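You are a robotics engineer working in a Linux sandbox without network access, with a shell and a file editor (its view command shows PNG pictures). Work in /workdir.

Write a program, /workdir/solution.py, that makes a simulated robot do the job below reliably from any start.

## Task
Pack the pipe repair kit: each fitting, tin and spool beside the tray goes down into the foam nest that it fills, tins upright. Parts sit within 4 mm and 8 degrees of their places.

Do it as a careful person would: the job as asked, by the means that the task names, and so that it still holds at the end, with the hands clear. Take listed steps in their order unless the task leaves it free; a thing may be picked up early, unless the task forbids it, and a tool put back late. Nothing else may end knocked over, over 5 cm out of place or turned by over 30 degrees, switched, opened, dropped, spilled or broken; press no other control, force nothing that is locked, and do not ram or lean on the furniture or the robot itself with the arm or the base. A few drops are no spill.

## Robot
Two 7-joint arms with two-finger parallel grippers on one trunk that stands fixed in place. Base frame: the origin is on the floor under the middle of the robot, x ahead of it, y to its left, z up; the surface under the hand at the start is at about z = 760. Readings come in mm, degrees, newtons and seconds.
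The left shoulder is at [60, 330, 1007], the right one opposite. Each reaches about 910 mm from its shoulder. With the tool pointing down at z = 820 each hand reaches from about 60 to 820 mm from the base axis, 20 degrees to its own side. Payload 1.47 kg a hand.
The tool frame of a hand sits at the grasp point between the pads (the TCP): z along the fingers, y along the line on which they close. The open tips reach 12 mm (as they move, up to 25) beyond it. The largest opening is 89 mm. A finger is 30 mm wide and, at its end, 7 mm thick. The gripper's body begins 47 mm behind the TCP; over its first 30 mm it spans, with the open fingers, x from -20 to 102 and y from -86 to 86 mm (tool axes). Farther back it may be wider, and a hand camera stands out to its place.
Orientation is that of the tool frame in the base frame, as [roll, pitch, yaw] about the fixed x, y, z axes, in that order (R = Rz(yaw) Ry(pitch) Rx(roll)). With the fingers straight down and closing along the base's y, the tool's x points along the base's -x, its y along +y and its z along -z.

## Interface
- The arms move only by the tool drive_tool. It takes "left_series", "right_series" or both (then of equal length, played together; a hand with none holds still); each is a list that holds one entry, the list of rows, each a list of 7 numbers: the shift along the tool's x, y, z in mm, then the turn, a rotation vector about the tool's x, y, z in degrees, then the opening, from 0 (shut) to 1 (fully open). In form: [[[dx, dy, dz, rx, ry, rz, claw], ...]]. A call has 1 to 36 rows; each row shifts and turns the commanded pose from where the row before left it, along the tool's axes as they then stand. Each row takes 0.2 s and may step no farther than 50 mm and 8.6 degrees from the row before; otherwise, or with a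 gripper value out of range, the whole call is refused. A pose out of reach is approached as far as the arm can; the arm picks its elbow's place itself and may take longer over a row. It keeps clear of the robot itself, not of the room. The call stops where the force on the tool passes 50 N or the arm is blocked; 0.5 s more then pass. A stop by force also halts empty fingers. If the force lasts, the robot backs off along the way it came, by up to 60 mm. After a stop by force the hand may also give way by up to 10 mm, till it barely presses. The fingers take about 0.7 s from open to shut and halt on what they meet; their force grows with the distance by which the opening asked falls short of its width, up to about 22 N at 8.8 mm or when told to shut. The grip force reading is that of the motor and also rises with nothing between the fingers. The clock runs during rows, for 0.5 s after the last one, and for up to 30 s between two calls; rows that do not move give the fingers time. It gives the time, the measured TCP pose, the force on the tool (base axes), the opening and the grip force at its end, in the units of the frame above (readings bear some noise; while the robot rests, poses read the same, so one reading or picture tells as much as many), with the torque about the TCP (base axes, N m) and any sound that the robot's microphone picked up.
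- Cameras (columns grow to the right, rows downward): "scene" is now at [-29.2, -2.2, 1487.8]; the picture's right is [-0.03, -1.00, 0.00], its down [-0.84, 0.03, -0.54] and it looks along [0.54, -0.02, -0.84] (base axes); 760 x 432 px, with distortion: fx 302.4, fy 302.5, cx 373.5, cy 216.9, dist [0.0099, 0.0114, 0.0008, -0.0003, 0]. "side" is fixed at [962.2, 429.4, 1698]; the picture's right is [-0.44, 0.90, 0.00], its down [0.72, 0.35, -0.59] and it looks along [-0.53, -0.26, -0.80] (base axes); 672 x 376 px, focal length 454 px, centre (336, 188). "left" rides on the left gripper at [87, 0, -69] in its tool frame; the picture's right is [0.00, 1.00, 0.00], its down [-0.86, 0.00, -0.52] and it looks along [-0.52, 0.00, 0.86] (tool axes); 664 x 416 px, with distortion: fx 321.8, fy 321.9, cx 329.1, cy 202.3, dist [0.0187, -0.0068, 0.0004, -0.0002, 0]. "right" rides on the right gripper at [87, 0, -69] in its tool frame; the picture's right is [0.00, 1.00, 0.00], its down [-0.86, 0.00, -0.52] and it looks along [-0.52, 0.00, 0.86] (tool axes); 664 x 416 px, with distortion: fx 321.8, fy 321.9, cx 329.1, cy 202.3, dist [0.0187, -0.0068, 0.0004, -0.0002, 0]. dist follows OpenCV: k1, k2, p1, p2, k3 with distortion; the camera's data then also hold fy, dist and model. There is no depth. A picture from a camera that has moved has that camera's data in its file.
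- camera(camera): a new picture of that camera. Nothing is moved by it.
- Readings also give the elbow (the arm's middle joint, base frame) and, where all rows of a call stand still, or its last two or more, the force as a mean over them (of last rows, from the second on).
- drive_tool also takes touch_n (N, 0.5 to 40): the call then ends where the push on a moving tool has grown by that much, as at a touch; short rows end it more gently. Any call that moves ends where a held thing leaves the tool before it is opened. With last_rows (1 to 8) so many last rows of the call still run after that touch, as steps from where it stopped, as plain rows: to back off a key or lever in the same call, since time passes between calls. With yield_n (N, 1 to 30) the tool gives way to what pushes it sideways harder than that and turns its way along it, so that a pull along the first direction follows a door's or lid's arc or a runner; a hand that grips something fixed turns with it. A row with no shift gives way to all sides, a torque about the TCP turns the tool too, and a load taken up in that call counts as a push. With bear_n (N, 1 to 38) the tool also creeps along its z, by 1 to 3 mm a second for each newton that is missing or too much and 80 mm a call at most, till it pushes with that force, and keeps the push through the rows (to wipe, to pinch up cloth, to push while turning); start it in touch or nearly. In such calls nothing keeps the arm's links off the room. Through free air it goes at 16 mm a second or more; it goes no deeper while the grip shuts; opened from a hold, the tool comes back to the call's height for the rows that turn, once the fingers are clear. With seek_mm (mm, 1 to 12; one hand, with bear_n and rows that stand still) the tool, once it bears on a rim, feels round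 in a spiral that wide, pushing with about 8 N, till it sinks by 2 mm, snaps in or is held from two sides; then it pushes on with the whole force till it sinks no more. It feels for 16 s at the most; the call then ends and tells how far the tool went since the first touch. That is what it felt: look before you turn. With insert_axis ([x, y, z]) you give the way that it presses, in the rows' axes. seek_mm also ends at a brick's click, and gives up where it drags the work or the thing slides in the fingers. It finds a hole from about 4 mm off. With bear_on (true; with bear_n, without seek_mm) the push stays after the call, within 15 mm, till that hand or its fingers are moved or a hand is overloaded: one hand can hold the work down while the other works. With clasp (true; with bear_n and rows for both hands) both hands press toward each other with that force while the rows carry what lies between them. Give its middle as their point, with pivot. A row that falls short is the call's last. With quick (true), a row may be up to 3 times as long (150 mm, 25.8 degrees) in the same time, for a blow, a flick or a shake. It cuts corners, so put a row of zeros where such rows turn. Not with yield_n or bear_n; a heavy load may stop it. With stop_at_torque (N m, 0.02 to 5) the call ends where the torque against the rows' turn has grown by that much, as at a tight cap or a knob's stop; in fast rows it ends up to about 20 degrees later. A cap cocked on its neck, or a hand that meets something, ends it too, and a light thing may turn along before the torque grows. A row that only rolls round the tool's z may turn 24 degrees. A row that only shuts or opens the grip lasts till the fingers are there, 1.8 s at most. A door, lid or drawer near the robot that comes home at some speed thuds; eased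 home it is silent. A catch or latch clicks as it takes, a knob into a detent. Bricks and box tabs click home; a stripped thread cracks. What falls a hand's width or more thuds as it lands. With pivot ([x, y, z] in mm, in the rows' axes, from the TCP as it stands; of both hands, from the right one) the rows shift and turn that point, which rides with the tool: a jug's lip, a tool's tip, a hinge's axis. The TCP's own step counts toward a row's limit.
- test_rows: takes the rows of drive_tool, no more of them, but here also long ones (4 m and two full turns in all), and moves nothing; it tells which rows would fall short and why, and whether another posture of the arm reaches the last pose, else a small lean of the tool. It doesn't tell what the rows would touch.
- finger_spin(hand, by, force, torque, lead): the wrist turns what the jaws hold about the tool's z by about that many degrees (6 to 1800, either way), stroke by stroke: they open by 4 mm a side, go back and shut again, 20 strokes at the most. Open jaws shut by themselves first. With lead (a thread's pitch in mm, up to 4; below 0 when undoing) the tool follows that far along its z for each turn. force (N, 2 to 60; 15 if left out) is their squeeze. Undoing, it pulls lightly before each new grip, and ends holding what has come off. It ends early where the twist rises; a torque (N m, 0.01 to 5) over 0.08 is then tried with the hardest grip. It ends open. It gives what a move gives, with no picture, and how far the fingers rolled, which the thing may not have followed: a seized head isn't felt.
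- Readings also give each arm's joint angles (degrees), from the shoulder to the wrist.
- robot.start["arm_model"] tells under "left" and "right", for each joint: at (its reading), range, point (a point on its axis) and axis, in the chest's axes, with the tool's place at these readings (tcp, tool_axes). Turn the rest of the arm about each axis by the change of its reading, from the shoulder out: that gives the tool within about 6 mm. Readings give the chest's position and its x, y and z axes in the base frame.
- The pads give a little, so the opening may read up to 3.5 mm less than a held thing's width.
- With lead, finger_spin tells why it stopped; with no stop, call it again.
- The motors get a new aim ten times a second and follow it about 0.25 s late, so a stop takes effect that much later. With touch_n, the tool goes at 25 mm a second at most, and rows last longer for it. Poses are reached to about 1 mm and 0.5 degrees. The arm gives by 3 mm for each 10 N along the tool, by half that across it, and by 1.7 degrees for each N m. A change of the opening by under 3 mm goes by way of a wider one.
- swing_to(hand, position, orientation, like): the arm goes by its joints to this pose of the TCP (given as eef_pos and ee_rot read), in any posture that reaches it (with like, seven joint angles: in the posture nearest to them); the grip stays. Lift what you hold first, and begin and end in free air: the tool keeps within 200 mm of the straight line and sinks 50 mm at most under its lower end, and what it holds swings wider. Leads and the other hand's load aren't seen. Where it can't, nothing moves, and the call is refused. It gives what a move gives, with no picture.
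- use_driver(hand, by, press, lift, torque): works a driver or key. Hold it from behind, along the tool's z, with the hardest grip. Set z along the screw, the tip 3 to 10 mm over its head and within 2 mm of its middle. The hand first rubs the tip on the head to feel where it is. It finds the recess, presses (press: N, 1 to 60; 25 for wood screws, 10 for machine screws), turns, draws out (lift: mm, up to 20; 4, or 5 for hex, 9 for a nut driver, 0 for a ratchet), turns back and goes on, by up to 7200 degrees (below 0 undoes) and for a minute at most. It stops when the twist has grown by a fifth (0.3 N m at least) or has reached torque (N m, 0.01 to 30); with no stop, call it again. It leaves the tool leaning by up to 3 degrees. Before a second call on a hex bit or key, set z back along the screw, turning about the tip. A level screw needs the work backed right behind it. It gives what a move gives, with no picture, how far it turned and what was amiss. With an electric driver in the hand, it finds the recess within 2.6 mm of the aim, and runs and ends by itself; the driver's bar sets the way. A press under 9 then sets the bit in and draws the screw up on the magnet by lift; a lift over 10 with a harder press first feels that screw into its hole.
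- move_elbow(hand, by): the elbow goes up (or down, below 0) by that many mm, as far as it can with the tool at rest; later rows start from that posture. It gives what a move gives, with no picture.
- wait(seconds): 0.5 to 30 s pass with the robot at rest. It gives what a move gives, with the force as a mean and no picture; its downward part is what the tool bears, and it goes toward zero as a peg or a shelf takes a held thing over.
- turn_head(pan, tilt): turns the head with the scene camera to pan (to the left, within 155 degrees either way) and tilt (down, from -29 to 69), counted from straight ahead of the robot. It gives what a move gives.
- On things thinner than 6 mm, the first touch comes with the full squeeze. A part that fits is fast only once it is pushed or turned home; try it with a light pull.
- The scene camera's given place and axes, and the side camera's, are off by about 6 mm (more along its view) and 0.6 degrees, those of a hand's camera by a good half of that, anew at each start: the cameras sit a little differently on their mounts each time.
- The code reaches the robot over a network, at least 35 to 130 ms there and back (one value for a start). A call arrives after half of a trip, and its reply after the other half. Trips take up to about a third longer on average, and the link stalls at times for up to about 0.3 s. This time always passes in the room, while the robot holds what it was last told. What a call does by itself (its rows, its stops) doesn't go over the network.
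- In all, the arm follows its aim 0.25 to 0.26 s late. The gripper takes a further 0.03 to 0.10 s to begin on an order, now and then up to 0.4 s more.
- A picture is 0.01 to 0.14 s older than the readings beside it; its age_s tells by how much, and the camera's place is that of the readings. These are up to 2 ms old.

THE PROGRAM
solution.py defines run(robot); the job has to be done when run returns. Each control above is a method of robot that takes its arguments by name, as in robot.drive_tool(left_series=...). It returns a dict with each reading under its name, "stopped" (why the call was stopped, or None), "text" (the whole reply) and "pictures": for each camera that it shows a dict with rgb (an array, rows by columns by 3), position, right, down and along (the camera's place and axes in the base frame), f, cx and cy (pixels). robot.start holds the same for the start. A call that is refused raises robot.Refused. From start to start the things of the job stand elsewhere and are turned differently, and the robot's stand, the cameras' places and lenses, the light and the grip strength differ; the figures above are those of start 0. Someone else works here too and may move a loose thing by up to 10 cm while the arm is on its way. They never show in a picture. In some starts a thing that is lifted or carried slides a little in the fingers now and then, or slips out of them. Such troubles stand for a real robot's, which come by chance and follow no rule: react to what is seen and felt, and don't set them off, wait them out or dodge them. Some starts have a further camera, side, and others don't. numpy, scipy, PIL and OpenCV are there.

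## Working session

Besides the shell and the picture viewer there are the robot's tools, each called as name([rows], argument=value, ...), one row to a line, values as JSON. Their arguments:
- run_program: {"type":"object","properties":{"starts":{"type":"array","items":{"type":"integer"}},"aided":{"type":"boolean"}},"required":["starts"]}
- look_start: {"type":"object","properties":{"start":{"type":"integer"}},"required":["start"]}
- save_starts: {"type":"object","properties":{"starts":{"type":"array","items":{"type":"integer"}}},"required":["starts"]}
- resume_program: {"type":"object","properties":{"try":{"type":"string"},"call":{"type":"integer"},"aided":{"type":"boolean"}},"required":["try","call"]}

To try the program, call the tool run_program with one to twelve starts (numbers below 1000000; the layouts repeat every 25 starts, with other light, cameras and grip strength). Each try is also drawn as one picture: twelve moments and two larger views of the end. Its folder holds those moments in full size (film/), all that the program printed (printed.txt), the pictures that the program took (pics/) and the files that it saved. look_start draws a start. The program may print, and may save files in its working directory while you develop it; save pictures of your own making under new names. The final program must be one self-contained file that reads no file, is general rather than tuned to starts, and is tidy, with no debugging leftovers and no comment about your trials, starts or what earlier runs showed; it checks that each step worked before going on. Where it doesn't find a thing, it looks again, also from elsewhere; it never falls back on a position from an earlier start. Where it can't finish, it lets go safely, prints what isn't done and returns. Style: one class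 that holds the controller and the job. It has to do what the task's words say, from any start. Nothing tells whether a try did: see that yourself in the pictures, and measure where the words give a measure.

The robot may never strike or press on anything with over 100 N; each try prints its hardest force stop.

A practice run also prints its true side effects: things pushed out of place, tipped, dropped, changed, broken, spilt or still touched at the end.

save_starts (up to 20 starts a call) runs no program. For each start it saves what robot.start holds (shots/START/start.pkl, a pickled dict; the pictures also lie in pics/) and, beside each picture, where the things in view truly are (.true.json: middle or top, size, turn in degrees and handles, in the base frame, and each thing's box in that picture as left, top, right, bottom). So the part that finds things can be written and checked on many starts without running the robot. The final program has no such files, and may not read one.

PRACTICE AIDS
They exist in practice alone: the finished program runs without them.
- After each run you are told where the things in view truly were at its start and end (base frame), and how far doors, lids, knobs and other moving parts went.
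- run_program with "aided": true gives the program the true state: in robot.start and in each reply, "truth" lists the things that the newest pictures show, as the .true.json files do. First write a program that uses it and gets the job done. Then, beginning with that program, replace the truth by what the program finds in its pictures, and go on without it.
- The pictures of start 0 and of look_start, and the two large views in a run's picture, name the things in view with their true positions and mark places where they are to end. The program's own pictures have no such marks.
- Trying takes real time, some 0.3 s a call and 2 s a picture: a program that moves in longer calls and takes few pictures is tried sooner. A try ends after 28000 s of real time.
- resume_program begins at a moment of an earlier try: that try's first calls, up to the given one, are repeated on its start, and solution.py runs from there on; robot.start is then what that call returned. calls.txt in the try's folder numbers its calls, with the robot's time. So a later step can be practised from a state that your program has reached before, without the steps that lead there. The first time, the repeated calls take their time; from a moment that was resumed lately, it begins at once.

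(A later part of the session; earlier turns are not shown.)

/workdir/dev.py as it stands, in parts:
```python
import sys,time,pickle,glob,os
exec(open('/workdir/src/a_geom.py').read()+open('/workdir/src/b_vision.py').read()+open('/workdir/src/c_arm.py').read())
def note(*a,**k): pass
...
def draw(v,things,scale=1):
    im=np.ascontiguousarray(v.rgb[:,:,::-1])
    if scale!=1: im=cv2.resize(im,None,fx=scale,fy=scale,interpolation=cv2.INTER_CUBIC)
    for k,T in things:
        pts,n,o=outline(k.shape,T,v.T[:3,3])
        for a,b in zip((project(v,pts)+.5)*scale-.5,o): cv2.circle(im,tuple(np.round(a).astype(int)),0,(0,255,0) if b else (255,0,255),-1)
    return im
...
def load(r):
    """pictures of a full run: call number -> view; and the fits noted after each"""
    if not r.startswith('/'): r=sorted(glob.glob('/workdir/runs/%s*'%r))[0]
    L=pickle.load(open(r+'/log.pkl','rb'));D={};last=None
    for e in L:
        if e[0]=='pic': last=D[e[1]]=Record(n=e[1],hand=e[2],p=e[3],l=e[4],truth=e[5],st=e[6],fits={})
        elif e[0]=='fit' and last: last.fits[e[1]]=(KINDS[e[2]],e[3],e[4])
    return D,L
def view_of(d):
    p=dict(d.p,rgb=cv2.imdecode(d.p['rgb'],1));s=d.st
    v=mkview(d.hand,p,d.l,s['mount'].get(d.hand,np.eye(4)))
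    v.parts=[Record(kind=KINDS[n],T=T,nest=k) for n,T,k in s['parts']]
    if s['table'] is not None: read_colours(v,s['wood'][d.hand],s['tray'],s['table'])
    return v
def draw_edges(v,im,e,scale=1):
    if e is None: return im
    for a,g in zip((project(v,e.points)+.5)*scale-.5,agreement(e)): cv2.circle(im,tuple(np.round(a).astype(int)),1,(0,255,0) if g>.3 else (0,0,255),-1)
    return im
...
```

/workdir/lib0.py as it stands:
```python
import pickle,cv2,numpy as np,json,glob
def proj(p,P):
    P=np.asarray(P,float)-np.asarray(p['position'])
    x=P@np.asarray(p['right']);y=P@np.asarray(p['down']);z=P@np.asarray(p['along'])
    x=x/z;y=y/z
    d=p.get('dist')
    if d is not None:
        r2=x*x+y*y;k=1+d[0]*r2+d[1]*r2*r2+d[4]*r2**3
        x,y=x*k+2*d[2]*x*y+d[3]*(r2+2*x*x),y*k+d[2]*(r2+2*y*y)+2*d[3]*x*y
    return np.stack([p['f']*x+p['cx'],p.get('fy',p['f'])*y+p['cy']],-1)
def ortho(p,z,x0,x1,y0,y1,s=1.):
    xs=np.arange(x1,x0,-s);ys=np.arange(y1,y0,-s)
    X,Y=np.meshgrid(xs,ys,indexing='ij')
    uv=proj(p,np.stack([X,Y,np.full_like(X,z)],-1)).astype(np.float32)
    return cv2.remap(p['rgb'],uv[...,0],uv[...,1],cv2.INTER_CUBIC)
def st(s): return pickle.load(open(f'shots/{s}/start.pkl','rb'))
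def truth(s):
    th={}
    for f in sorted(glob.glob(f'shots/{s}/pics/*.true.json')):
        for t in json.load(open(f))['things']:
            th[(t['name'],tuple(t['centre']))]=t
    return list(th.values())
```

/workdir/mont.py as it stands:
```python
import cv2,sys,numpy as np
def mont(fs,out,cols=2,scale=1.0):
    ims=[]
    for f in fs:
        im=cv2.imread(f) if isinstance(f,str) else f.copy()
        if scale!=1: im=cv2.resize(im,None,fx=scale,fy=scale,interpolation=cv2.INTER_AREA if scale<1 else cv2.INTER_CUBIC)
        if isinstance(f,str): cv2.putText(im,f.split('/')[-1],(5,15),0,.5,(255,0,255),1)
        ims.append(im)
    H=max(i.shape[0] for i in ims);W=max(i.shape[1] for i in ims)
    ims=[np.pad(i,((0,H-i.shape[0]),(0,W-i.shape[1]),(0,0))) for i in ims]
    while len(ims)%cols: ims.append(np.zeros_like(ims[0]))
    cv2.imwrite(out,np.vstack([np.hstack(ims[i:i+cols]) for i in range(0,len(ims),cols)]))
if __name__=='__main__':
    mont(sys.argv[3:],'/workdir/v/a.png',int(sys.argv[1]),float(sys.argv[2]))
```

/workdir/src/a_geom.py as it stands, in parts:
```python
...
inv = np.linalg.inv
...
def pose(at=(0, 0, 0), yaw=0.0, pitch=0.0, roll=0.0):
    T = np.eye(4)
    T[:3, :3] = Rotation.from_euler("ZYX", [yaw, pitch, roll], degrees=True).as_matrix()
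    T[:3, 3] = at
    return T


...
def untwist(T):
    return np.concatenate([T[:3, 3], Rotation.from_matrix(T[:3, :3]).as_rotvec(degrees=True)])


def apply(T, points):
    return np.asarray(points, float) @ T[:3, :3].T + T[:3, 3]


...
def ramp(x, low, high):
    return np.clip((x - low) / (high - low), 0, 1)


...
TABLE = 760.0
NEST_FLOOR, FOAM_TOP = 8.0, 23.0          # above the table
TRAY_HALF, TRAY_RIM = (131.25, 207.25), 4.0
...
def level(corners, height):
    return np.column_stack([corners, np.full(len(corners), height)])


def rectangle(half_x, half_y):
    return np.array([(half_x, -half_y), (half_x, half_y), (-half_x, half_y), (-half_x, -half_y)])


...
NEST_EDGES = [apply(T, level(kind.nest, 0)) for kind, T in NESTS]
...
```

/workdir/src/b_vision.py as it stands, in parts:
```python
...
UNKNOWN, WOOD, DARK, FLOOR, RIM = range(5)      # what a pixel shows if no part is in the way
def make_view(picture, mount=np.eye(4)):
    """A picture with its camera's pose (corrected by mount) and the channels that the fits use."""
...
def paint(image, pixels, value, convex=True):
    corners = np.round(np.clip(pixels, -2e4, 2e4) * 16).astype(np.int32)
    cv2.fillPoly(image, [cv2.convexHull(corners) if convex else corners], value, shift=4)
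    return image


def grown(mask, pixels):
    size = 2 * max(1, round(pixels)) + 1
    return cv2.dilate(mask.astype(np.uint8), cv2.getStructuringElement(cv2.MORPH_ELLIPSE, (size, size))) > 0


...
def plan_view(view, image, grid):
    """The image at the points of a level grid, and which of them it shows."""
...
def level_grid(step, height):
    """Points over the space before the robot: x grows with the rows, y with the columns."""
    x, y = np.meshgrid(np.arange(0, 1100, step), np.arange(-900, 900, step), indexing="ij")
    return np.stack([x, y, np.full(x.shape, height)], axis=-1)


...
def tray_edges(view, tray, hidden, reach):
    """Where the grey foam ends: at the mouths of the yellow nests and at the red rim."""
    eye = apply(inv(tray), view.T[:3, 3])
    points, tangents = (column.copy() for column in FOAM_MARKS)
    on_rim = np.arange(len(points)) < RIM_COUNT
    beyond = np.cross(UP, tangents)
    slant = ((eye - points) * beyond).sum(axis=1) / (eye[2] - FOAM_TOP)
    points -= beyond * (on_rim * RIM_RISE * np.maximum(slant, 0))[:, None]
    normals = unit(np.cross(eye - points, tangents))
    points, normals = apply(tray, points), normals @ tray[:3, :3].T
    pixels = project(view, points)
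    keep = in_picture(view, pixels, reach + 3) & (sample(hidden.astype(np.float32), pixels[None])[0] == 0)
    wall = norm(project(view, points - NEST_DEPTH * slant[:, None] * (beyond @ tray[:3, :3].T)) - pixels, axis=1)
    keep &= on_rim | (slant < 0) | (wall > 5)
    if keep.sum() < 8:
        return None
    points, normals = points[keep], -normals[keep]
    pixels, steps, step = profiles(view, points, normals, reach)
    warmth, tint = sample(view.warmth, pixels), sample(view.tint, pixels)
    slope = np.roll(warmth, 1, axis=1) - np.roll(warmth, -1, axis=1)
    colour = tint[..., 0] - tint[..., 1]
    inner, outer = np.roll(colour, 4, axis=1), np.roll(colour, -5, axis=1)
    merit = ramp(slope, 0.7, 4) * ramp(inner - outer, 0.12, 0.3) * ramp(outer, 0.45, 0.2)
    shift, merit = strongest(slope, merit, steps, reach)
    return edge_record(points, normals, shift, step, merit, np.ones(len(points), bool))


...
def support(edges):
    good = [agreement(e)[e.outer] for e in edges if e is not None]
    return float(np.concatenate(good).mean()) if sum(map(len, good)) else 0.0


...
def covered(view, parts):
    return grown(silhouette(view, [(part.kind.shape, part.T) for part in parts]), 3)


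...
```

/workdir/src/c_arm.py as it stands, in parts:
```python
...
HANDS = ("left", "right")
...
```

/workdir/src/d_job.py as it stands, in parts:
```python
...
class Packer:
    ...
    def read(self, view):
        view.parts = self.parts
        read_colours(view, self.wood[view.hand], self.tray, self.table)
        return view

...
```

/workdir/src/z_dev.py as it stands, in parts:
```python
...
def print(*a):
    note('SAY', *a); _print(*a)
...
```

View /workdir/runs/011_start3/film.png

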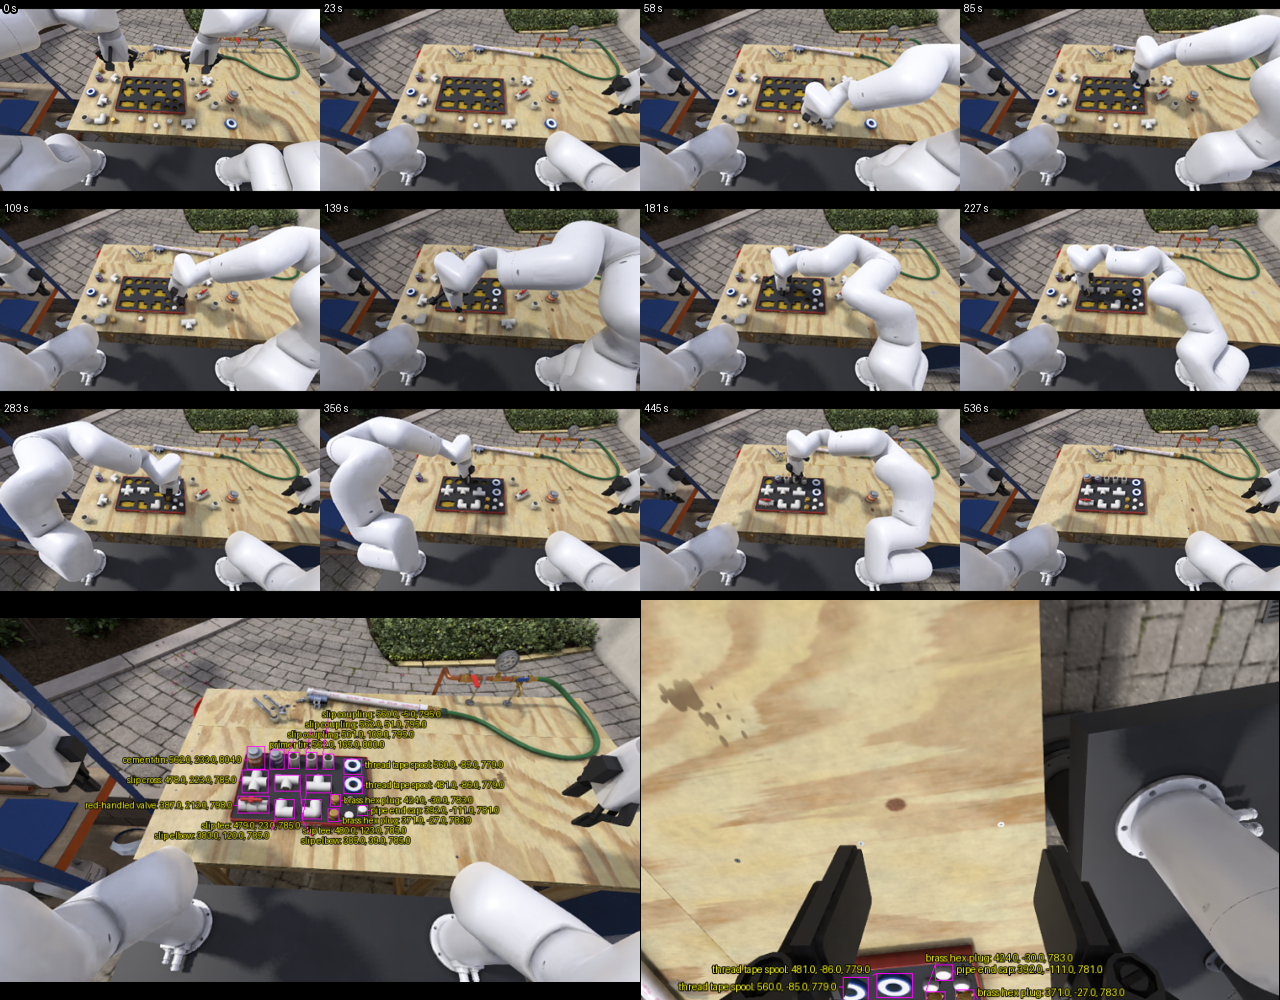

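run_program(starts=[6,8,9,11,12,14], aided=true)

```text
start 6: the program ran to its end; ended at 592 s after 336 calls; force stops 0; side effects: none; picture: runs/012_start6/film.png
truly, at the start (base frame, mm): cement tin middle [517.0, -465.0, 796.0], turned -58.0 degrees; primer tin middle [616.0, 389.0, 792.0], turned 162.0 degrees; slip coupling middle [668.0, 2.0, 787.0], turned -90.0 degrees; slip coupling middle [577.0, -304.0, 787.0], turned 112.0 degrees; slip coupling middle [665.0, -194.0, 787.0], turned 164.0 degrees; thread tape spool middle [481.0, 403.0, 771.0], turned -165.0 degrees; thread tape spool middle [491.0, -371.0, 771.0], turned 134.0 degrees; slip cross middle [665.0, -101.0, 777.0], turned 178.0 degrees; slip tee middle [384.0, 314.0, 777.0], turned -176.0 degrees; slip tee middle [486.0, -276.0, 777.0], turned 7.0 degrees; red-handled valve middle [300.0, -354.0, 790.0], turned 171.0 degrees; slip elbow middle [533.0, 287.0, 777.0], turned -42.0 degrees; slip elbow middle [331.0, 396.0, 777.0], turned 180.0 degrees; brass hex plug middle [288.0, 223.0, 775.0], turned -101.0 degrees; brass hex plug middle [661.0, 304.0, 775.0], turned -51.0 degrees; pipe end cap middle [254.0, -11.0, 773.0], turned -160.0 degrees
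truly, at the end (base frame, mm): cement tin middle [561.0, 182.0, 804.0], turned 10.0 degrees; primer tin middle [561.0, 116.0, 800.0], turned 138.0 degrees; slip coupling middle [562.0, -55.0, 795.0], turned -102.0 degrees; slip coupling middle [562.0, 57.0, 795.0], turned 173.0 degrees; slip coupling middle [562.0, 1.0, 795.0], turned -176.0 degrees; thread tape spool middle [560.0, -135.0, 779.0], turned 139.0 degrees; thread tape spool middle [481.0, -134.0, 779.0], turned 166.0 degrees; slip cross middle [478.0, 172.0, 785.0], turned -180.0 degrees; slip tee middle [479.0, -28.0, 785.0], turned -90.0 degrees; slip tee middle [479.0, 72.0, 785.0], turned 90.0 degrees; red-handled valve middle [388.0, 163.0, 798.0], turned -90.0 degrees; slip elbow middle [385.0, 68.0, 785.0], turned -90.0 degrees; slip elbow middle [384.0, -13.0, 785.0], turned 0.0 degrees; brass hex plug middle [424.0, -81.0, 783.0], turned -150.0 degrees; brass hex plug middle [371.0, -78.0, 783.0], turned -89.0 degrees; pipe end cap middle [419.0, -127.0, 781.0], turned 179.0 degrees
stopped in row 10 (right hand): the held thing left the tool; the commanded pose is now the measured one
all parts are in their nests

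start 8: the program ran to its end; ended at 569 s after 310 calls; force stops 0; side effects: none; picture: runs/012_start8/film.png
truly, at the start (base frame, mm): cement tin middle [637.0, -364.0, 796.0], turned -157.0 degrees; primer tin middle [564.0, 349.0, 792.0], turned 77.0 degrees; slip coupling middle [478.0, 357.0, 787.0], turned 168.0 degrees; slip coupling middle [314.0, -189.0, 787.0], turned 35.0 degrees; slip coupling middle [643.0, -61.0, 787.0], turned 100.0 degrees; thread tape spool middle [667.0, 435.0, 771.0], turned -49.0 degrees; thread tape spool middle [538.0, -421.0, 771.0], turned 126.0 degrees; slip cross middle [527.0, -223.0, 777.0], turned -48.0 degrees; slip tee middle [453.0, 460.0, 777.0], turned 170.0 degrees; slip tee middle [364.0, -271.0, 777.0], turned -97.0 degrees; red-handled valve middle [278.0, -289.0, 790.0], turned -116.0 degrees; slip elbow middle [665.0, 139.0, 777.0], turned 21.0 degrees; slip elbow middle [286.0, 50.0, 777.0], turned -27.0 degrees; brass hex plug middle [269.0, 168.0, 775.0], turned -172.0 degrees; brass hex plug middle [652.0, 248.0, 775.0], turned 100.0 degrees; pipe end cap middle [279.0, -27.0, 773.0], turned 30.0 degrees
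truly, at the end (base frame, mm): cement tin middle [562.0, 233.0, 804.0], turned -90.0 degrees; primer tin middle [562.0, 166.0, 800.0], turned 62.0 degrees; slip coupling middle [561.0, 107.0, 795.0], turned 149.0 degrees; slip coupling middle [561.0, 51.0, 795.0], turned 70.0 degrees; slip coupling middle [561.0, -5.0, 795.0], turned 109.0 degrees; thread tape spool middle [559.0, -84.0, 779.0], turned -89.0 degrees; thread tape spool middle [482.0, -85.0, 779.0], turned 167.0 degrees; slip cross middle [478.0, 223.0, 785.0], turned 0.0 degrees; slip tee middle [481.0, 121.0, 785.0], turned 90.0 degrees; slip tee middle [478.0, 23.0, 785.0], turned -90.0 degrees; red-handled valve middle [387.0, 214.0, 798.0], turned -90.0 degrees; slip elbow middle [385.0, 120.0, 785.0], turned -91.0 degrees; slip elbow middle [385.0, 39.0, 785.0], turned -1.0 degrees; brass hex plug middle [371.0, -27.0, 783.0], turned 150.0 degrees; brass hex plug middle [423.0, -30.0, 783.0], turned 90.0 degrees; pipe end cap middle [367.0, -72.0, 781.0], turned 25.0 degrees
the fingers did not close on the cap
all parts are in their nests

start 9: the program ran to its end; ended at 532 s after 298 calls; force stops 0; side effects: none; picture: runs/012_start9/film.png
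truly, at the start (base frame, mm): cement tin middle [661.0, -229.0, 796.0], turned -11.0 degrees; primer tin middle [541.0, 453.0, 792.0], turned -144.0 degrees; slip coupling middle [457.0, 476.0, 787.0], turned 113.0 degrees; slip coupling middle [565.0, -189.0, 787.0], turned 111.0 degrees; slip coupling middle [664.0, 0.0, 787.0], turned 0.0 degrees; thread tape spool middle [386.0, 507.0, 771.0], turned -179.0 degrees; thread tape spool middle [273.0, -319.0, 771.0], turned 76.0 degrees; slip cross middle [485.0, -221.0, 777.0], turned -171.0 degrees; slip tee middle [430.0, 383.0, 777.0], turned 170.0 degrees; slip tee middle [372.0, -199.0, 777.0], turned -76.0 degrees; red-handled valve middle [270.0, 36.0, 790.0], turned 118.0 degrees; slip elbow middle [277.0, 513.0, 777.0], turned -160.0 degrees; slip elbow middle [318.0, 386.0, 777.0], turned 34.0 degrees; brass hex plug middle [278.0, 179.0, 775.0], turned 83.0 degrees; brass hex plug middle [515.0, 377.0, 775.0], turned -145.0 degrees; pipe end cap middle [246.0, 271.0, 773.0], turned 165.0 degrees
truly, at the end (base frame, mm): cement tin middle [561.0, 283.0, 804.0], turned 42.0 degrees; primer tin middle [562.0, 215.0, 800.0], turned -161.0 degrees; slip coupling middle [562.0, 157.0, 795.0], turned 69.0 degrees; slip coupling middle [561.0, 100.0, 795.0], turned 136.0 degrees; slip coupling middle [562.0, 44.0, 795.0], turned 5.0 degrees; thread tape spool middle [561.0, -35.0, 779.0], turned 118.0 degrees; thread tape spool middle [481.0, -35.0, 779.0], turned 110.0 degrees; slip cross middle [478.0, 271.0, 785.0], turned -90.0 degrees; slip tee middle [479.0, 172.0, 785.0], turned 90.0 degrees; slip tee middle [479.0, 73.0, 785.0], turned -90.0 degrees; red-handled valve middle [387.0, 263.0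, 798.0], turned 90.0 degrees; slip elbow middle [385.0, 170.0, 785.0], turned -90.0 degrees; slip elbow middle [384.0, 89.0, 785.0], turned 0.0 degrees; brass hex plug middle [370.0, 24.0, 783.0], turned 90.0 degrees; brass hex plug middle [424.0, 19.0, 783.0], turned 152.0 degrees; pipe end cap middle [418.0, -27.0, 781.0], turned 138.0 degrees
all parts are in their nests

start 11: the program ran to its end; ended at 551 s after 317 calls; force stops 0; side effects: none; picture: runs/012_start11/film.png
truly, at the start (base frame, mm): cement tin middle [633.0, -445.0, 796.0], turned -137.0 degrees; primer tin middle [548.0, 247.0, 792.0], turned 128.0 degrees; slip coupling middle [647.0, 89.0, 787.0], turned 64.0 degrees; slip coupling middle [279.0, -497.0, 787.0], turned 10.0 degrees; slip coupling middle [638.0, -248.0, 787.0], turned -92.0 degrees; thread tape spool middle [552.0, 345.0, 771.0], turned -55.0 degrees; thread tape spool middle [521.0, -471.0, 771.0], turned -59.0 degrees; slip cross middle [497.0, -316.0, 777.0], turned -64.0 degrees; slip tee middle [312.0, 238.0, 777.0], turned -142.0 degrees; slip tee middle [382.0, -329.0, 777.0], turned 123.0 degrees; red-handled valve middle [290.0, -359.0, 790.0], turned -100.0 degrees; slip elbow middle [638.0, 235.0, 777.0], turned 27.0 degrees; slip elbow middle [365.0, 363.0, 777.0], turned 101.0 degrees; brass hex plug middle [254.0, 100.0, 775.0], turned 94.0 degrees; brass hex plug middle [265.0, 14.0, 775.0], turned 90.0 degrees; pipe end cap middle [287.0, -146.0, 773.0], turned 44.0 degrees
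truly, at the end (base frame, mm): cement tin middle [562.0, 133.0, 804.0], turned -81.0 degrees; primer tin middle [562.0, 66.0, 800.0], turned 119.0 degrees; slip coupling middle [562.0, 7.0, 795.0], turned 52.0 degrees; slip coupling middle [562.0, -49.0, 795.0], turned 62.0 degrees; slip coupling middle [562.0, -104.0, 795.0], turned -70.0 degrees; thread tape spool middle [481.0, -184.0, 779.0], turned -119.0 degrees; thread tape spool middle [559.0, -186.0, 779.0], turned -28.0 degrees; slip cross middle [478.0, 123.0, 785.0], turned 0.0 degrees; slip tee middle [479.0, -78.0, 785.0], turned -90.0 degrees; slip tee middle [479.0, 23.0, 785.0], turned 90.0 degrees; red-handled valve middle [387.0, 114.0, 798.0], turned -90.0 degrees; slip elbow middle [385.0, -60.0, 785.0], turned 0.0 degrees; slip elbow middle [384.0, 19.0, 785.0], turned -92.0 degrees; brass hex plug middle [423.0, -129.0, 783.0], turned 90.0 degrees; brass hex plug middle [371.0, -126.0, 783.0], turned 90.0 degrees; pipe end cap middle [391.0, -211.0, 781.0], turned 18.0 degrees
solution.py:472: RuntimeWarning: invalid value encountered in divide
  match = cv2.matchTemplate(plan, np.float32(floors / floors.sum() - foam / foam.sum()), cv2.TM_CCORR)
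all parts are in their nests

start 12: the program ran to its end; ended at 537 s after 306 calls; force stops 0; side effects: none; picture: runs/012_start12/film.png
truly, at the start (base frame, mm): cement tin middle [613.0, -283.0, 796.0], turned 158.0 degrees; primer tin middle [612.0, 482.0, 792.0], turned -37.0 degrees; slip coupling middle [642.0, 147.0, 787.0], turned -80.0 degrees; slip coupling middle [500.0, -325.0, 787.0], turned -4.0 degrees; slip coupling middle [666.0, 20.0, 787.0], turned 150.0 degrees; thread tape spool middle [523.0, 416.0, 771.0], turned 18.0 degrees; thread tape spool middle [391.0, -295.0, 771.0], turned 83.0 degrees; slip cross middle [495.0, -228.0, 777.0], turned -64.0 degrees; slip tee middle [674.0, 281.0, 777.0], turned -101.0 degrees; slip tee middle [296.0, -306.0, 777.0], turned 149.0 degrees; red-handled valve middle [323.0, -179.0, 790.0], turned 174.0 degrees; slip elbow middle [434.0, 339.0, 777.0], turned 93.0 degrees; slip elbow middle [274.0, 384.0, 777.0], turned -152.0 degrees; brass hex plug middle [355.0, 373.0, 775.0], turned 132.0 degrees; brass hex plug middle [623.0, 412.0, 775.0], turned 149.0 degrees; pipe end cap middle [296.0, 88.0, 773.0], turned -67.0 degrees
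truly, at the end (base frame, mm): cement tin middle [562.0, 232.0, 804.0], turned -159.0 degrees; primer tin middle [562.0, 165.0, 800.0], turned -87.0 degrees; slip coupling middle [561.0, 107.0, 795.0], turned -78.0 degrees; slip coupling middle [562.0, 51.0, 795.0], turned 35.0 degrees; slip coupling middle [561.0, -5.0, 795.0], turned 140.0 degrees; thread tape spool middle [560.0, -85.0, 779.0], turned -38.0 degrees; thread tape spool middle [482.0, -86.0, 779.0], turned 104.0 degrees; slip cross middle [477.0, 221.0, 785.0], turned 0.0 degrees; slip tee middle [479.0, 121.0, 785.0], turned 90.0 degrees; slip tee middle [479.0, 22.0, 785.0], turned -90.0 degrees; red-handled valve middle [387.0, 212.0, 798.0], turned -90.0 degrees; slip elbow middle [383.0, 38.0, 785.0], turned 0.0 degrees; slip elbow middle [385.0, 118.0, 785.0], turned -90.0 degrees; brass hex plug middle [423.0, -30.0, 783.0], turned 91.0 degrees; brass hex plug middle [371.0, -27.0, 783.0], turned 90.0 degrees; pipe end cap middle [420.0, -76.0, 781.0], turned -90.0 degrees
the fingers did not close on the spool
all parts are in their nests

start 14: the program ran to its end; ended at 529 s after 294 calls; force stops 0; side effects: none; picture: runs/012_start14/film.png
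truly, at the start (base frame, mm): cement tin middle [668.0, -407.0, 796.0], turned 30.0 degrees; primer tin middle [535.0, 315.0, 792.0], turned -72.0 degrees; slip coupling middle [456.0, 275.0, 787.0], turned -60.0 degrees; slip coupling middle [660.0, 6.0, 787.0], turned -42.0 degrees; slip coupling middle [637.0, -230.0, 787.0], turned 3.0 degrees; thread tape spool middle [448.0, 392.0, 771.0], turned 45.0 degrees; thread tape spool middle [436.0, -403.0, 771.0], turned -100.0 degrees; slip cross middle [495.0, -282.0, 777.0], turned -94.0 degrees; slip tee middle [275.0, 99.0, 777.0], turned -65.0 degrees; slip tee middle [331.0, -474.0, 777.0], turned -176.0 degrees; red-handled valve middle [260.0, -109.0, 790.0], turned -60.0 degrees; slip elbow middle [658.0, 157.0, 777.0], turned 93.0 degrees; slip elbow middle [266.0, 387.0, 777.0], turned 38.0 degrees; brass hex plug middle [350.0, 299.0, 775.0], turned 85.0 degrees; brass hex plug middle [276.0, 206.0, 775.0], turned 33.0 degrees; pipe end cap middle [347.0, 364.0, 773.0], turned 35.0 degrees
truly, at the end (base frame, mm): cement tin middle [562.0, 184.0, 804.0], turned 101.0 degrees; primer tin middle [561.0, 115.0, 800.0], turned -78.0 degrees; slip coupling middle [561.0, 57.0, 795.0], turned -70.0 degrees; slip coupling middle [561.0, 1.0, 795.0], turned -43.0 degrees; slip coupling middle [561.0, -54.0, 795.0], turned 10.0 degrees; thread tape spool middle [560.0, -135.0, 779.0], turned -14.0 degrees; thread tape spool middle [482.0, -135.0, 779.0], turned -50.0 degrees; slip cross middle [478.0, 172.0, 785.0], turned -90.0 degrees; slip tee middle [479.0, -27.0, 785.0], turned -90.0 degrees; slip tee middle [479.0, 71.0, 785.0], turned 90.0 degrees; red-handled valve middle [387.0, 163.0, 798.0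], turned -90.0 degrees; slip elbow middle [385.0, -11.0, 785.0], turned -1.0 degrees; slip elbow middle [383.0, 69.0, 785.0], turned -90.0 degrees; brass hex plug middle [423.0, -80.0, 783.0], turned 90.0 degrees; brass hex plug middle [371.0, -77.0, 783.0], turned 33.0 degrees; pipe end cap middle [420.0, -127.0, 781.0], turned -34.0 degrees
all parts are in their nests
```

```bash
cd /workdir; cat > sm.sh <<'E'
#!/bin/bash
for r in "$@"; do for d in runs/$r*; do echo "== $d loops $(grep -c ' loop ' $d/notes.txt) plans $(grep -c PLAN $d/notes.txt)"; grep -E "SAY|MAP|found|forget|REFUSED|PLAN.*None|loop [23]" $d/notes.txt | cut -c1-150; done; done
E
chmod +x sm.sh; ./sm.sh 012
```

```text
== runs/012_start11 loops 4 plans 18
 30 MAP 18 [0.9 0.7 0.9 0.8 0.9 0.8 0.8 0.8 0.8 0.8 0.8 0.7 0.8 0.9 0.8 0.9 0.7 0.8]
 96 loop 2.00 [-0.2 -0.2 8.4]
316 MAP 18 18 []
317 SAY all parts are in their nests
== runs/012_start12 loops 2 plans 20
 30 MAP 18 [0.8 0.9 0.8 0.8 0.8 0.8 0.8 0.9 0.7 0.9 0.9 0.9 0.9 0.8 0.8 0.8 0.9 0.8]
 35 SAY the fingers did not close on the spool
 44 forget spool [390.2 -294.8 771.3] -0.29 0.04 2.79
 44 MAP 18 0 []
271 PLAN right cement tin None [613.3 -282.9 796.7] 0.00 0.00 0.00 473.60
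305 MAP 18 18 []
306 SAY all parts are in their nests
== runs/012_start14 loops 3 plans 19
 30 MAP 18 [0.8 0.8 0.8 0.9 0.8 0.9 0.8 0.9 0.9 0.9 0.9 0.9 0.9 0.8 0.9 0.9 0.8 0.7]
 82 loop 2.00 [0.2 0.3 8.2]
258 PLAN right cement tin None [666.4 -407.3 796.7] 0.01 0.01 0.00 462.90
293 MAP 18 18 []
294 SAY all parts are in their nests
== runs/012_start6 loops 5 plans 21
 30 MAP 18 [0.7 0.8 0.8 0.8 0.9 0.8 0.9 0.9 0.9 0.8 0.8 0.9 0.7 0.8 0.8 0.9 0.8 0.7]
 82 loop 2.00 [0.5 -0.2 7.8]
165 loop 2.00 [0.2 0.2 7.5]
242 SAY stopped in row 10 (right hand): the held thing left the tool; the commanded pose is now the measured one
251 found coupling [591.8 -347.2 776.7] 88.41 0.93 2.21 5983.03
251 MAP 18 15 []
251 PLAN right coupling None [591.8 -347.2 776.7] 88.41 19.75 70.00 426.40
270 MAP 18 15 []
301 PLAN right cement tin None [517.9 -464.2 796.7] 0.00 0.00 0.00 528.10
335 MAP 18 18 []
336 SAY all parts are in their nests
== runs/012_start8 loops 2 plans 20
 30 MAP 18 [0.9 0.8 0.8 0.9 0.9 0.9 0.8 0.9 0.9 0.8 0.8 0.8 0.9 0.8 0.7 0.7 0.8 0.6]
 35 SAY the fingers did not close on the cap
 44 forget cap [271.5 -122.0 773.1] -0.23 0.10 3.00
 44 MAP 18 0 []
274 PLAN right cement tin None [636.9 -363.4 796.7] 0.01 0.01 0.00 499.20
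309 MAP 18 18 []
310 SAY all parts are in their nests
== runs/012_start9 loops 3 plans 19
 30 MAP 18 [0.9 0.9 0.9 0.7 0.9 0.9 0.8 0.8 0.8 0.9 0.9 0.8 0.9 0.8 0.7 0.8 0.7 0.9]
263 PLAN right cement tin None [659.7 -229.4 796.7] 0.00 0.00 0.00 467.70
297 MAP 18 18 []
298 SAY all parts are in their nests
```

```bash
cd /workdir && awk '$1>=236 && $1<=286' runs/012_start6/notes.txt | cut -c1-150; tail -5 runs/012_start11/notes.txt; grep -n "^ *24[0-3]" runs/012_start6/calls.txt | cut -c1-400; python - <<'E'
import glob,re,numpy as np
for tag in('look','grip','seated','tray'):
    v=[]
    for f in glob.glob('/workdir/runs/01[12]_*/notes.txt'):
        for l in open(f):
            w=l.split()
            if w[1]==tag:
                x=float(w[2][1:]) if tag=='look' else float(w[-2]) if tag=='grip' else float(w[-1])
                v.append((x,f.split('/')[-2],l.strip()))
    v.sort();print(tag,len(v),np.percentile([a[0] for a in v],[5,25,50]))
    for a in v[:6]:print('   ',a[1],a[2])
E
```

```text
237 look q0.50 s1.00 [0.1 -0.1 -0.0 0.0 -0.0 -3.9]
241 tight q0.59 s0.76 [1.1 0.4 -0.0 -0.0 0.0 -0.0] 0.47
241 loose q0.56 s0.86 [1.1 0.5 -0.0 0.0 0.0 -1.5] 0.45
241 grip q0.59 s0.76 [0.6 -1.0 -0.0 0.0 0.0 -0.0] 0.47 32.60
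242 STOP stopped in row 10 (right hand): the held thing left the tool; the commanded pose is now the measured one
242 SAY stopped in row 10 (right hand): the held thing left the tool; the commanded pose is now the measured one
251 tray [-0.0 0.7 -0.0] 0.50
251 found coupling [591.8 -347.2 776.7] 88.41 0.93 2.21 5983.03
251 MAP 18 15 []
251 PLAN right coupling None [591.8 -347.2 776.7] 88.41 19.75 70.00 426.40
256 tight q0.60 s1.00 [0.0 -0.0 -0.0 -0.0 0.0 0.1] 0.50
256 loose q0.60 s1.00 [0.0 -0.0 -0.0 -0.0 0.0 0.1] 0.51
256 grip q0.60 s1.00 [-0.0 -0.0 -0.0 0.0 0.0 0.1] 0.50 33.30
260 tight q0.55 s1.00 [0.8 -0.0 0.1 -0.0 -0.0 -0.1] 0.45
260 loose q0.63 s1.00 [-0.7 0.3 3.0 -0.1 0.9 -0.4] 0.54
270 tray [0.4 -0.6 -0.0] 0.44
270 MAP 18 15 []
270 PLAN right coupling 13 [298.9 -156.7 787.0] 0.00 0.00 0.00 470.50
272 look q0.68 s1.00 [0.3 0.4 0.0 -0.0 0.0 -3.3]
276 tight q0.35 s0.87 [-0.8 0.2 0.0 -0.0 0.0 -0.0] 0.46
276 loose q0.36 s0.88 [-0.8 0.2 -0.0 -0.0 0.0 -0.6] 0.46
276 grip q0.35 s0.87 [-0.8 -0.2 0.0 -0.0 -0.0 -0.0] 0.46 33.30
279 tight q0.46 s0.79 [0.1 0.2 0.0 0.0 -0.0 -0.0] 0.49
279 loose q0.46 s0.79 [0.2 0.2 -0.0 -0.0 -0.2 -0.0] 0.49
279 tray [-0.2 0.4 0.1] 0.52
280 down [0.6 -0.0 -0.2] 0
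283 tray [-0.3 0.3 0.1] 0.42
283 seated q0.80 s0.80 [1.1 -0.5 0.6 -0.3 0.1 -0.3] 0.98
283 PLAN right valve 12 [300.4 -353.7 790.1] 0.00 0.00 0.00 496.30
285 look q0.87 s1.00 [-0.0 -0.1 0.0 0.0 -0.0 -0.2]
309 tray [0.1 0.0 -0.0] 0.22
309 seated q0.69 s0.85 [1.0 -0.4 0.0 -0.8 0.6 0.1] 0.86
316 tray [0.4 -0.5 0.1] 0.49
316 MAP 18 18 []
317 SAY all parts are in their nests
240:240 411.3 s drive_tool
241:241 411.3 s camera
242:242 414.0 s drive_tool
243:243 415.2 s drive_tool
look 157 [0.69 0.8  0.87]
    012_start6 237 look q0.50 s1.00 [0.1 -0.1 -0.0 0.0 -0.0 -3.9]
    011_start5 258 look q0.58 s1.00 [0.0 0.0 -0.0 0.0 0.0 -4.5]
    011_start5 271 look q0.59 s1.00 [-0.6 0.6 -0.0 0.0 0.0 18.1]
    012_start8 219 look q0.64 s1.00 [0.0 -0.6 -0.0 0.0 0.0 -0.3]
    012_start6 224 look q0.66 s1.00 [-0.5 0.2 -0.0 0.0 0.0 -1.9]
    012_start11 211 look q0.67 s1.00 [-0.1 -0.2 -0.0 0.0 -0.0 -3.4]
grip 155 [0.477 0.53  0.58 ]
    011_start3 265 grip q0.67 s0.93 [-0.0 0.3 0.0 0.0 -0.0 0.0] 0.45 50.60
    012_start6 307 grip q0.65 s0.96 [-0.6 -0.3 0.0 -0.0 0.0 -0.0] 0.45 49.90
    011_start5 275 grip q0.62 s0.87 [0.6 -0.3 -0.0 -0.0 0.0 -0.0] 0.46 33.10
    012_start6 276 grip q0.35 s0.87 [-0.8 -0.2 0.0 -0.0 -0.0 -0.0] 0.46 33.30
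    012_start8 223 grip q0.56 s0.98 [-0.0 0.5 -0.0 0.0 -0.0 -0.0] 0.46 33.10
    012_start11 215 grip q0.62 s0.98 [-0.7 0.6 -0.0 0.0 -0.0 0.0] 0.47 33.40
seated 152 [0.75  0.87  0.945]
    011_start5 295 seated q0.69 s1.00 [-0.6 1.3 -0.0 0.0 -0.0 4.3] 0.62
    012_start12 284 seated q0.71 s1.00 [0.6 -0.5 -0.0 0.0 -0.0 6.7] 0.69
    012_start8 288 seated q0.75 s1.00 [0.7 0.5 0.0 0.0 0.0 -2.8] 0.71
    012_start14 271 seated q0.76 s1.00 [-0.9 0.3 -0.0 0.0 0.0 5.1] 0.72
    012_start6 314 seated q0.75 s1.00 [-0.2 -0.3 -0.0 -0.0 0.0 -2.7] 0.73
    011_start3 288 seated q0.73 s1.00 [0.3 0.5 -0.0 0.0 0.0 3.7] 0.74
tray 344 [0.22 0.57 0.76]
    012_start11 182 tray [0.1 -0.0 0.1] 0.10
    012_start11 182 tray [0.1 -0.1 0.1] 0.10
    012_start11 182 tray [0.1 -0.2 0.1] 0.10
    012_start11 209 tray [-0.0 -0.7 -0.0] 0.11
    012_start11 189 tray [0.0 0.0 0.1] 0.12
    012_start11 203 tray [0.3 -0.6 0.1] 0.12
```

```bash
cd /workdir && awk '$1>=170 && $1<=212' runs/012_start11/notes.txt | cut -c1-150; cat > t19.py <<'E'
from dev import *
D,L=load(sys.argv[1]);ims=[]
for n in map(int,sys.argv[2:]):
    d=D[n];v=view_of(d);tray=d.st['tray']
    hid=v.finger_mask|grown(covered(v,v.parts),4)
    e=tray_edges(v,tray,hid,3);print(n,support([e]))
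    ims.append(draw_edges(v,draw(v,[]),e))
mont(ims,'v/a.png',2,1)
E
python t19.py 012_start11 182 189 209 51
```

```text
171 tray [-0.2 0.2 -0.0] 0.24
171 tray [-0.3 0.3 0.0] 0.25
171 tray [-0.2 0.2 0.0] 0.23
171 seated q0.86 s0.82 [0.4 0.8 0.1 -0.0 -0.3 0.2] 0.99
171 PLAN left elbow 8 [637.7 235.4 776.7] 0.00 0.00 0.00 292.40
173 look q0.93 s1.00 [-0.2 -0.2 -0.0 -0.0 -0.0 0.5]
177 tight q0.82 s1.00 [-0.8 -0.2 0.0 -0.0 -0.0 0.1] 0.58
177 loose q0.82 s1.00 [-0.8 -0.2 0.0 -0.0 -0.0 0.2] 0.58
177 grip q0.82 s1.00 [-0.6 -0.5 0.0 0.0 -0.0 0.1] 0.58 55.00
180 tight q0.54 s1.00 [-0.3 -0.0 -0.1 -0.0 0.1 -0.1] 0.58
180 loose q0.54 s1.00 [0.1 -0.1 -0.5 0.1 0.5 -0.2] 0.60
180 tray [-0.4 -0.0 0.1] 0.27
182 tray [0.1 -0.2 0.1] 0.10
182 tray [0.1 -0.0 0.1] 0.10
182 tray [0.1 -0.1 0.1] 0.10
185 tight q0.50 s1.00 [0.6 0.2 -0.1 0.0 0.1 -0.0] 0.57
185 loose q0.50 s1.00 [1.0 0.1 -0.4 0.0 0.4 0.0] 0.58
185 tray [0.1 -0.2 0.1] 0.27
186 down [0.1 0.1 4.2] 4.24
189 tray [-0.1 -0.1 0.0] 0.13
189 tray [0.1 0.1 0.1] 0.13
189 tray [0.0 0.0 0.1] 0.12
189 seated q0.79 s0.77 [0.6 0.9 0.0 -0.9 -0.3 0.9] 0.85
189 PLAN left elbow 7 [364.2 363.3 776.7] 0.00 0.00 0.00 324.90
191 look q0.93 s1.00 [0.2 -0.3 -0.0 0.0 0.0 0.1]
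195 tight q0.85 s0.90 [-0.9 0.3 0.0 -0.0 -0.0 -0.1] 0.58
195 loose q0.85 s0.90 [-1.0 0.4 0.0 -0.0 -0.0 -0.2] 0.58
195 grip q0.85 s0.90 [-0.1 -1.0 0.0 0.0 0.0 -0.1] 0.58 54.50
198 tight q0.56 s0.92 [0.3 0.5 -0.1 -0.0 0.1 -0.1] 0.60
198 loose q0.56 s0.90 [0.9 0.3 -0.9 0.1 0.3 0.2] 0.61
198 tray [0.7 -0.4 0.1] 0.14
200 tray [-0.1 -0.7 0.0] 0.14
200 tray [-0.0 -0.7 0.0] 0.14
200 tray [-0.1 -0.7 0.0] 0.14
203 tight q0.49 s1.00 [-0.3 0.2 -0.1 -0.0 0.1 -0.1] 0.57
203 loose q0.50 s0.97 [0.2 0.0 -0.8 0.1 0.3 0.0] 0.58
203 tray [0.3 -0.6 0.1] 0.12
204 down [0.5 -0.2 13.7] 3.28
205 loop 1.00 [0.6 0.1 5.4]
206 push [0.4 0.4 3.3]
209 tray [-0.1 -0.7 -0.0] 0.12
209 tray [-0.0 -0.7 -0.0] 0.11
209 tray [-0.0 -0.7 -0.0] 0.12
209 seated q0.79 s0.77 [-0.1 -0.9 -0.0 0.0 1.3 -1.2] 0.87
209 PLAN left coupling 13 [647.5 89.3 787.0] 0.00 0.00 0.00 360.70
211 look q0.67 s1.00 [-0.1 -0.2 -0.0 0.0 -0.0 -3.4]
182 0.1168655857254295
189 0.1302361612241699
209 0.13599615550228797Traceback (most recent call last):
  File "/workdir/t19.py", line 4, in <module>
    d=D[n];v=view_of(d);tray=d.st['tray']
      ~^^^
KeyError: 51
```

```bash
cd /workdir && python t19.py 012_start11 182 189 209 171
```

```text
182 0.1168655857254295
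189 0.1302361612241699
209 0.13599615550228797
171 0.2461597656830169
```

View /workdir/v/a.png

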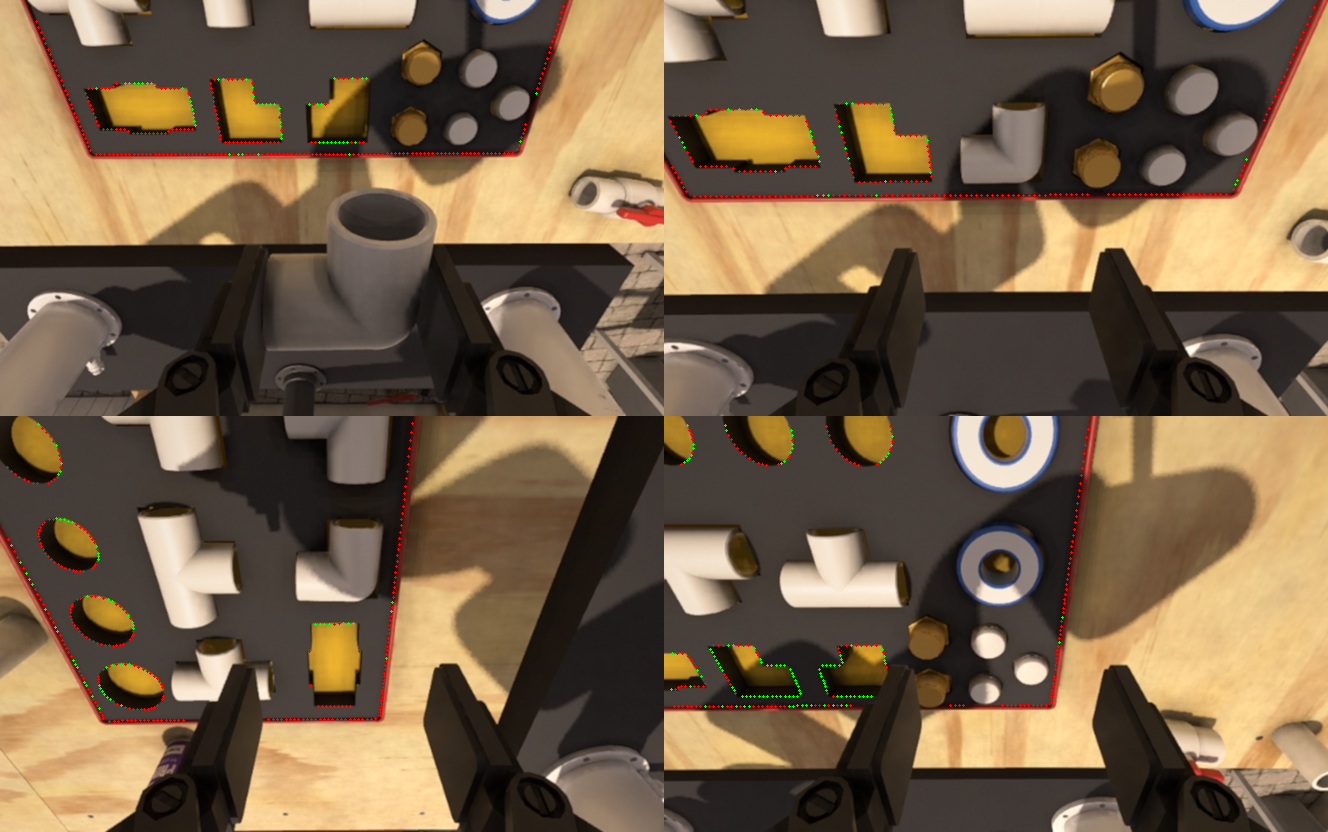

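```bash
cd /workdir && cat > t20.py <<'E'
from dev import *
for r in sorted(glob.glob('runs/01[12]_*')):
    D,L=load('/workdir/'+r);ns=sorted(D)
    for h in HANDS:
        out=[]
        for n in [n for n in ns if D[n].hand==h and D[n].st['table'] is not None and 'seated' in D[n].fits][:40:3]:
            v=view_of(D[n]);m=(v.ground==DARK)&~covered(v,v.parts)&(v.tint[...,2]<4.6)
            if m.sum()<2000: continue
            t=v.tint[m];c=t[:,0]-t[:,1]
            out.append((*np.percentile(c,[15,50,85]),*np.percentile(t[:,2],[15,50,85])))
        print(r,h,np.mean(out,0),'wood',D[n].st['wood'][h][0])
E
python t20.py
```

```text
runs/011_start3 left [-0.12 -0.1  -0.06  4.03  4.19  4.24] wood [ 0.07 -0.27  5.28]
runs/011_start3 right [-0.15 -0.12 -0.08  3.97  4.16  4.19] wood [ 0.08 -0.27  5.17]
runs/011_start5 left [-0.02  0.02  0.07  3.26  4.18  4.24] wood [ 0.12 -0.35  5.28]
runs/011_start5 right [0.02 0.04 0.09 3.73 4.22 4.25] wood [ 0.12 -0.35  5.28]
runs/012_start11 left [0.21 0.26 0.31 3.45 3.88 4.26] wood [ 0.19 -0.47  5.35]
runs/012_start11 right [0.1  0.15 0.22 3.55 4.28 4.32] wood [ 0.15 -0.42  5.3 ]
runs/012_start12 left [-0.26 -0.17 -0.13  3.59  4.04  4.23] wood [ 0.05 -0.26  5.27]
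runs/012_start12 right [-0.15 -0.1  -0.07  3.67  4.19  4.22] wood [ 0.07 -0.29  5.28]
runs/012_start14 left [0.06 0.1  0.15 3.78 4.4  4.44] wood [ 0.12 -0.41  5.45]
runs/012_start14 right [0.06 0.1  0.15 4.17 4.37 4.4 ] wood [ 0.13 -0.39  5.41]
runs/012_start6 left [-0.03  0.05  0.1   3.28  4.14  4.2 ] wood [ 0.11 -0.36  5.26]
runs/012_start6 right [0.12 0.14 0.19 3.66 4.24 4.27] wood [ 0.15 -0.41  5.27]
runs/012_start8 left [0.02 0.07 0.15 3.36 4.31 4.36] wood [ 0.13 -0.35  5.38]
runs/012_start8 right [0.   0.04 0.11 3.28 4.16 4.18] wood [ 0.13 -0.36  5.23]
runs/012_start9 left [0.   0.06 0.11 3.26 3.97 4.13] wood [ 0.14 -0.38  5.2 ]
runs/012_start9 right [-0.03  0.03  0.07  3.79  4.24  4.32] wood [ 0.12 -0.37  5.35]
```

```bash
cd /workdir && python - <<'E'
p='src/b_vision.py';s=open(p).read()
s=s.replace("""    colour = tint[..., 0] - tint[..., 1]
    inner, outer = np.roll(colour, 4, axis=1), np.roll(colour, -5, axis=1)
    merit = ramp(slope, 0.7, 4) * ramp(inner - outer, 0.12, 0.3) * ramp(outer, 0.45, 0.2)
""","""    colour = tint[..., 0] - tint[..., 1]
    inner, outer = np.roll(colour, 4, axis=1), np.roll(colour, -5, axis=1)
    merit = ramp(slope, 0.7, 4) * ramp(inner - outer, 0.12, 0.3) * ramp(outer - np.percentile(colour, 25), 0.45, 0.2)
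""")
open(p,'w').write(s)
E
cat > t21.py <<'E'
from dev import *
def locate2(views):
    step, half = 4.0, 68
    grid = level_grid(step, TABLE + FOAM_TOP)
    total, count = np.zeros((2, *grid.shape[:2]), np.float32)
    for view in views:
        bright, seen = plan_view(view, np.maximum(ramp(-view.tint[..., 1], 0.3, 0.9), ramp(view.tint[..., 2], 4.3, 5.0)), grid)
        total += seen * (bright - 0.5)
        count += seen
    plan, res = total / np.maximum(count, 1), []
    for yaw in range(0, 360, 4):
        pattern = np.zeros((2 * half + 1, 2 * half + 1), np.uint8)
        for edge, value in [(level(rectangle(*np.add(TRAY_HALF,20)),0), 2),(level(rectangle(*TRAY_HALF),0), 1)] + [(edge, 2) for edge in NEST_EDGES]:
            paint(pattern, apply(pose(yaw=yaw), edge)[:, 1::-1] / step + half, value, convex=False)
        foam, floors = pattern == 1, pattern == 2
        match = cv2.matchTemplate(plan, np.float32(floors / floors.sum() - foam / foam.sum()), cv2.TM_CCORR)
        _, score, _, (column, row) = cv2.minMaxLoc(match)
        res.append((score, pose((*grid[row + half, column + half, :2], TABLE), yaw)))
    return max(res,key=lambda r:r[0])
for r in sorted(glob.glob('runs/01[12]_*')):
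    D,L=load('/workdir/'+r);ns=sorted(D);S=[];o=[]
    for n in [n for n in ns if 'seated' in D[n].fits or ('tight' in D[n].fits and 'grip' not in D[n].fits)][::2]:
        v=view_of(D[n]);tray=D[n].st['tray'];hid=v.finger_mask|grown(covered(v,v.parts),4)
        S.append(support([tray_edges(v,tray,hid,3)]))
    for vs in (ns[:6],ns[-3:],ns[-4:-3],ns[40:41]):
        sc,T=locate2([view_of(D[n]) for n in vs]);o.append('%.2f %s'%(sc,untwist(inv(tray)@T)[[0,1,5]].round()))
    sc,T=locate2([make_view(p) for p in st(int(r.split('start')[1]))['pictures'].values()]);o.append('%.2f %s'%(sc,untwist(inv(tray)@T)[[0,1,5]].round()))
    print(r,np.sort(S)[:4],np.median(S).round(2),o)
E
python t21.py
```

```text
runs/011_start3 [0.28 0.61 0.65 0.66] 0.74 ['0.66 [-3.  2. -0.]', '0.66 [-3.  2. -0.]', '0.38 [-7. -6. -0.]', '0.09 [ -28. -158.  108.]', '0.59 [-3.  2. -0.]']
runs/011_start5 [0.2  0.46 0.5  0.53] 0.66 ['0.67 [ 1. -0. -0.]', '0.57 [-3. -0. -0.]', '0.29 [-3. -4. -0.]', '0.14 [ 1. -4. -0.]', '0.62 [-3. -0. -0.]']
runs/012_start11 [0.29 0.35 0.36 0.46] 0.67 ['0.70 [ 1. -3.  0.]', '0.62 [-3.  1.  0.]', '0.15 [-3.  1.  0.]', '0.15 [ 1. -3.  0.]', '0.63 [-3.  5.  0.]']
runs/012_start12 [0.47 0.49 0.56 0.6 ] 0.77 ['0.67 [-3.  2.  0.]', '0.65 [-3.  2.  0.]', '0.36 [-7. -6.  0.]', '0.13 [  1. 190.  -4.]', '0.67 [-3. -2.  0.]']
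runs/012_start14 [0.4  0.41 0.46 0.61] 0.7 ['0.60 [-3. -1.  0.]', '0.59 [-3. -1.  0.]', '0.31 [-7. -5.  0.]', '0.06 [  14. -581.    4.]', '0.60 [ 1. -1.  0.]']
runs/012_start6 [0.38 0.48 0.51 0.56] 0.64 ['0.73 [ 0. -0. -0.]', '0.58 [-4. -0. -0.]', '0.34 [-4. -4. -0.]', '0.14 [  4. 196.  -4.]', '0.64 [-4. -0. -0.]']
runs/012_start8 [0.24 0.26 0.53 0.56] 0.7 ['0.73 [1. 1. 0.]', '0.60 [-3.  1.  0.]', '0.36 [-7. -7.  0.]', '0.11 [ 5. -3. -4.]', '0.65 [-3. -3.  0.]']
runs/012_start9 [0.2  0.39 0.42 0.5 ] 0.61 ['0.64 [ 2. -1.  0.]', '0.55 [ 2. -1.  0.]', '0.28 [-6. -5.  0.]', '0.26 [ 2. -1.  0.]', '0.57 [-2. -1.  0.]']
```

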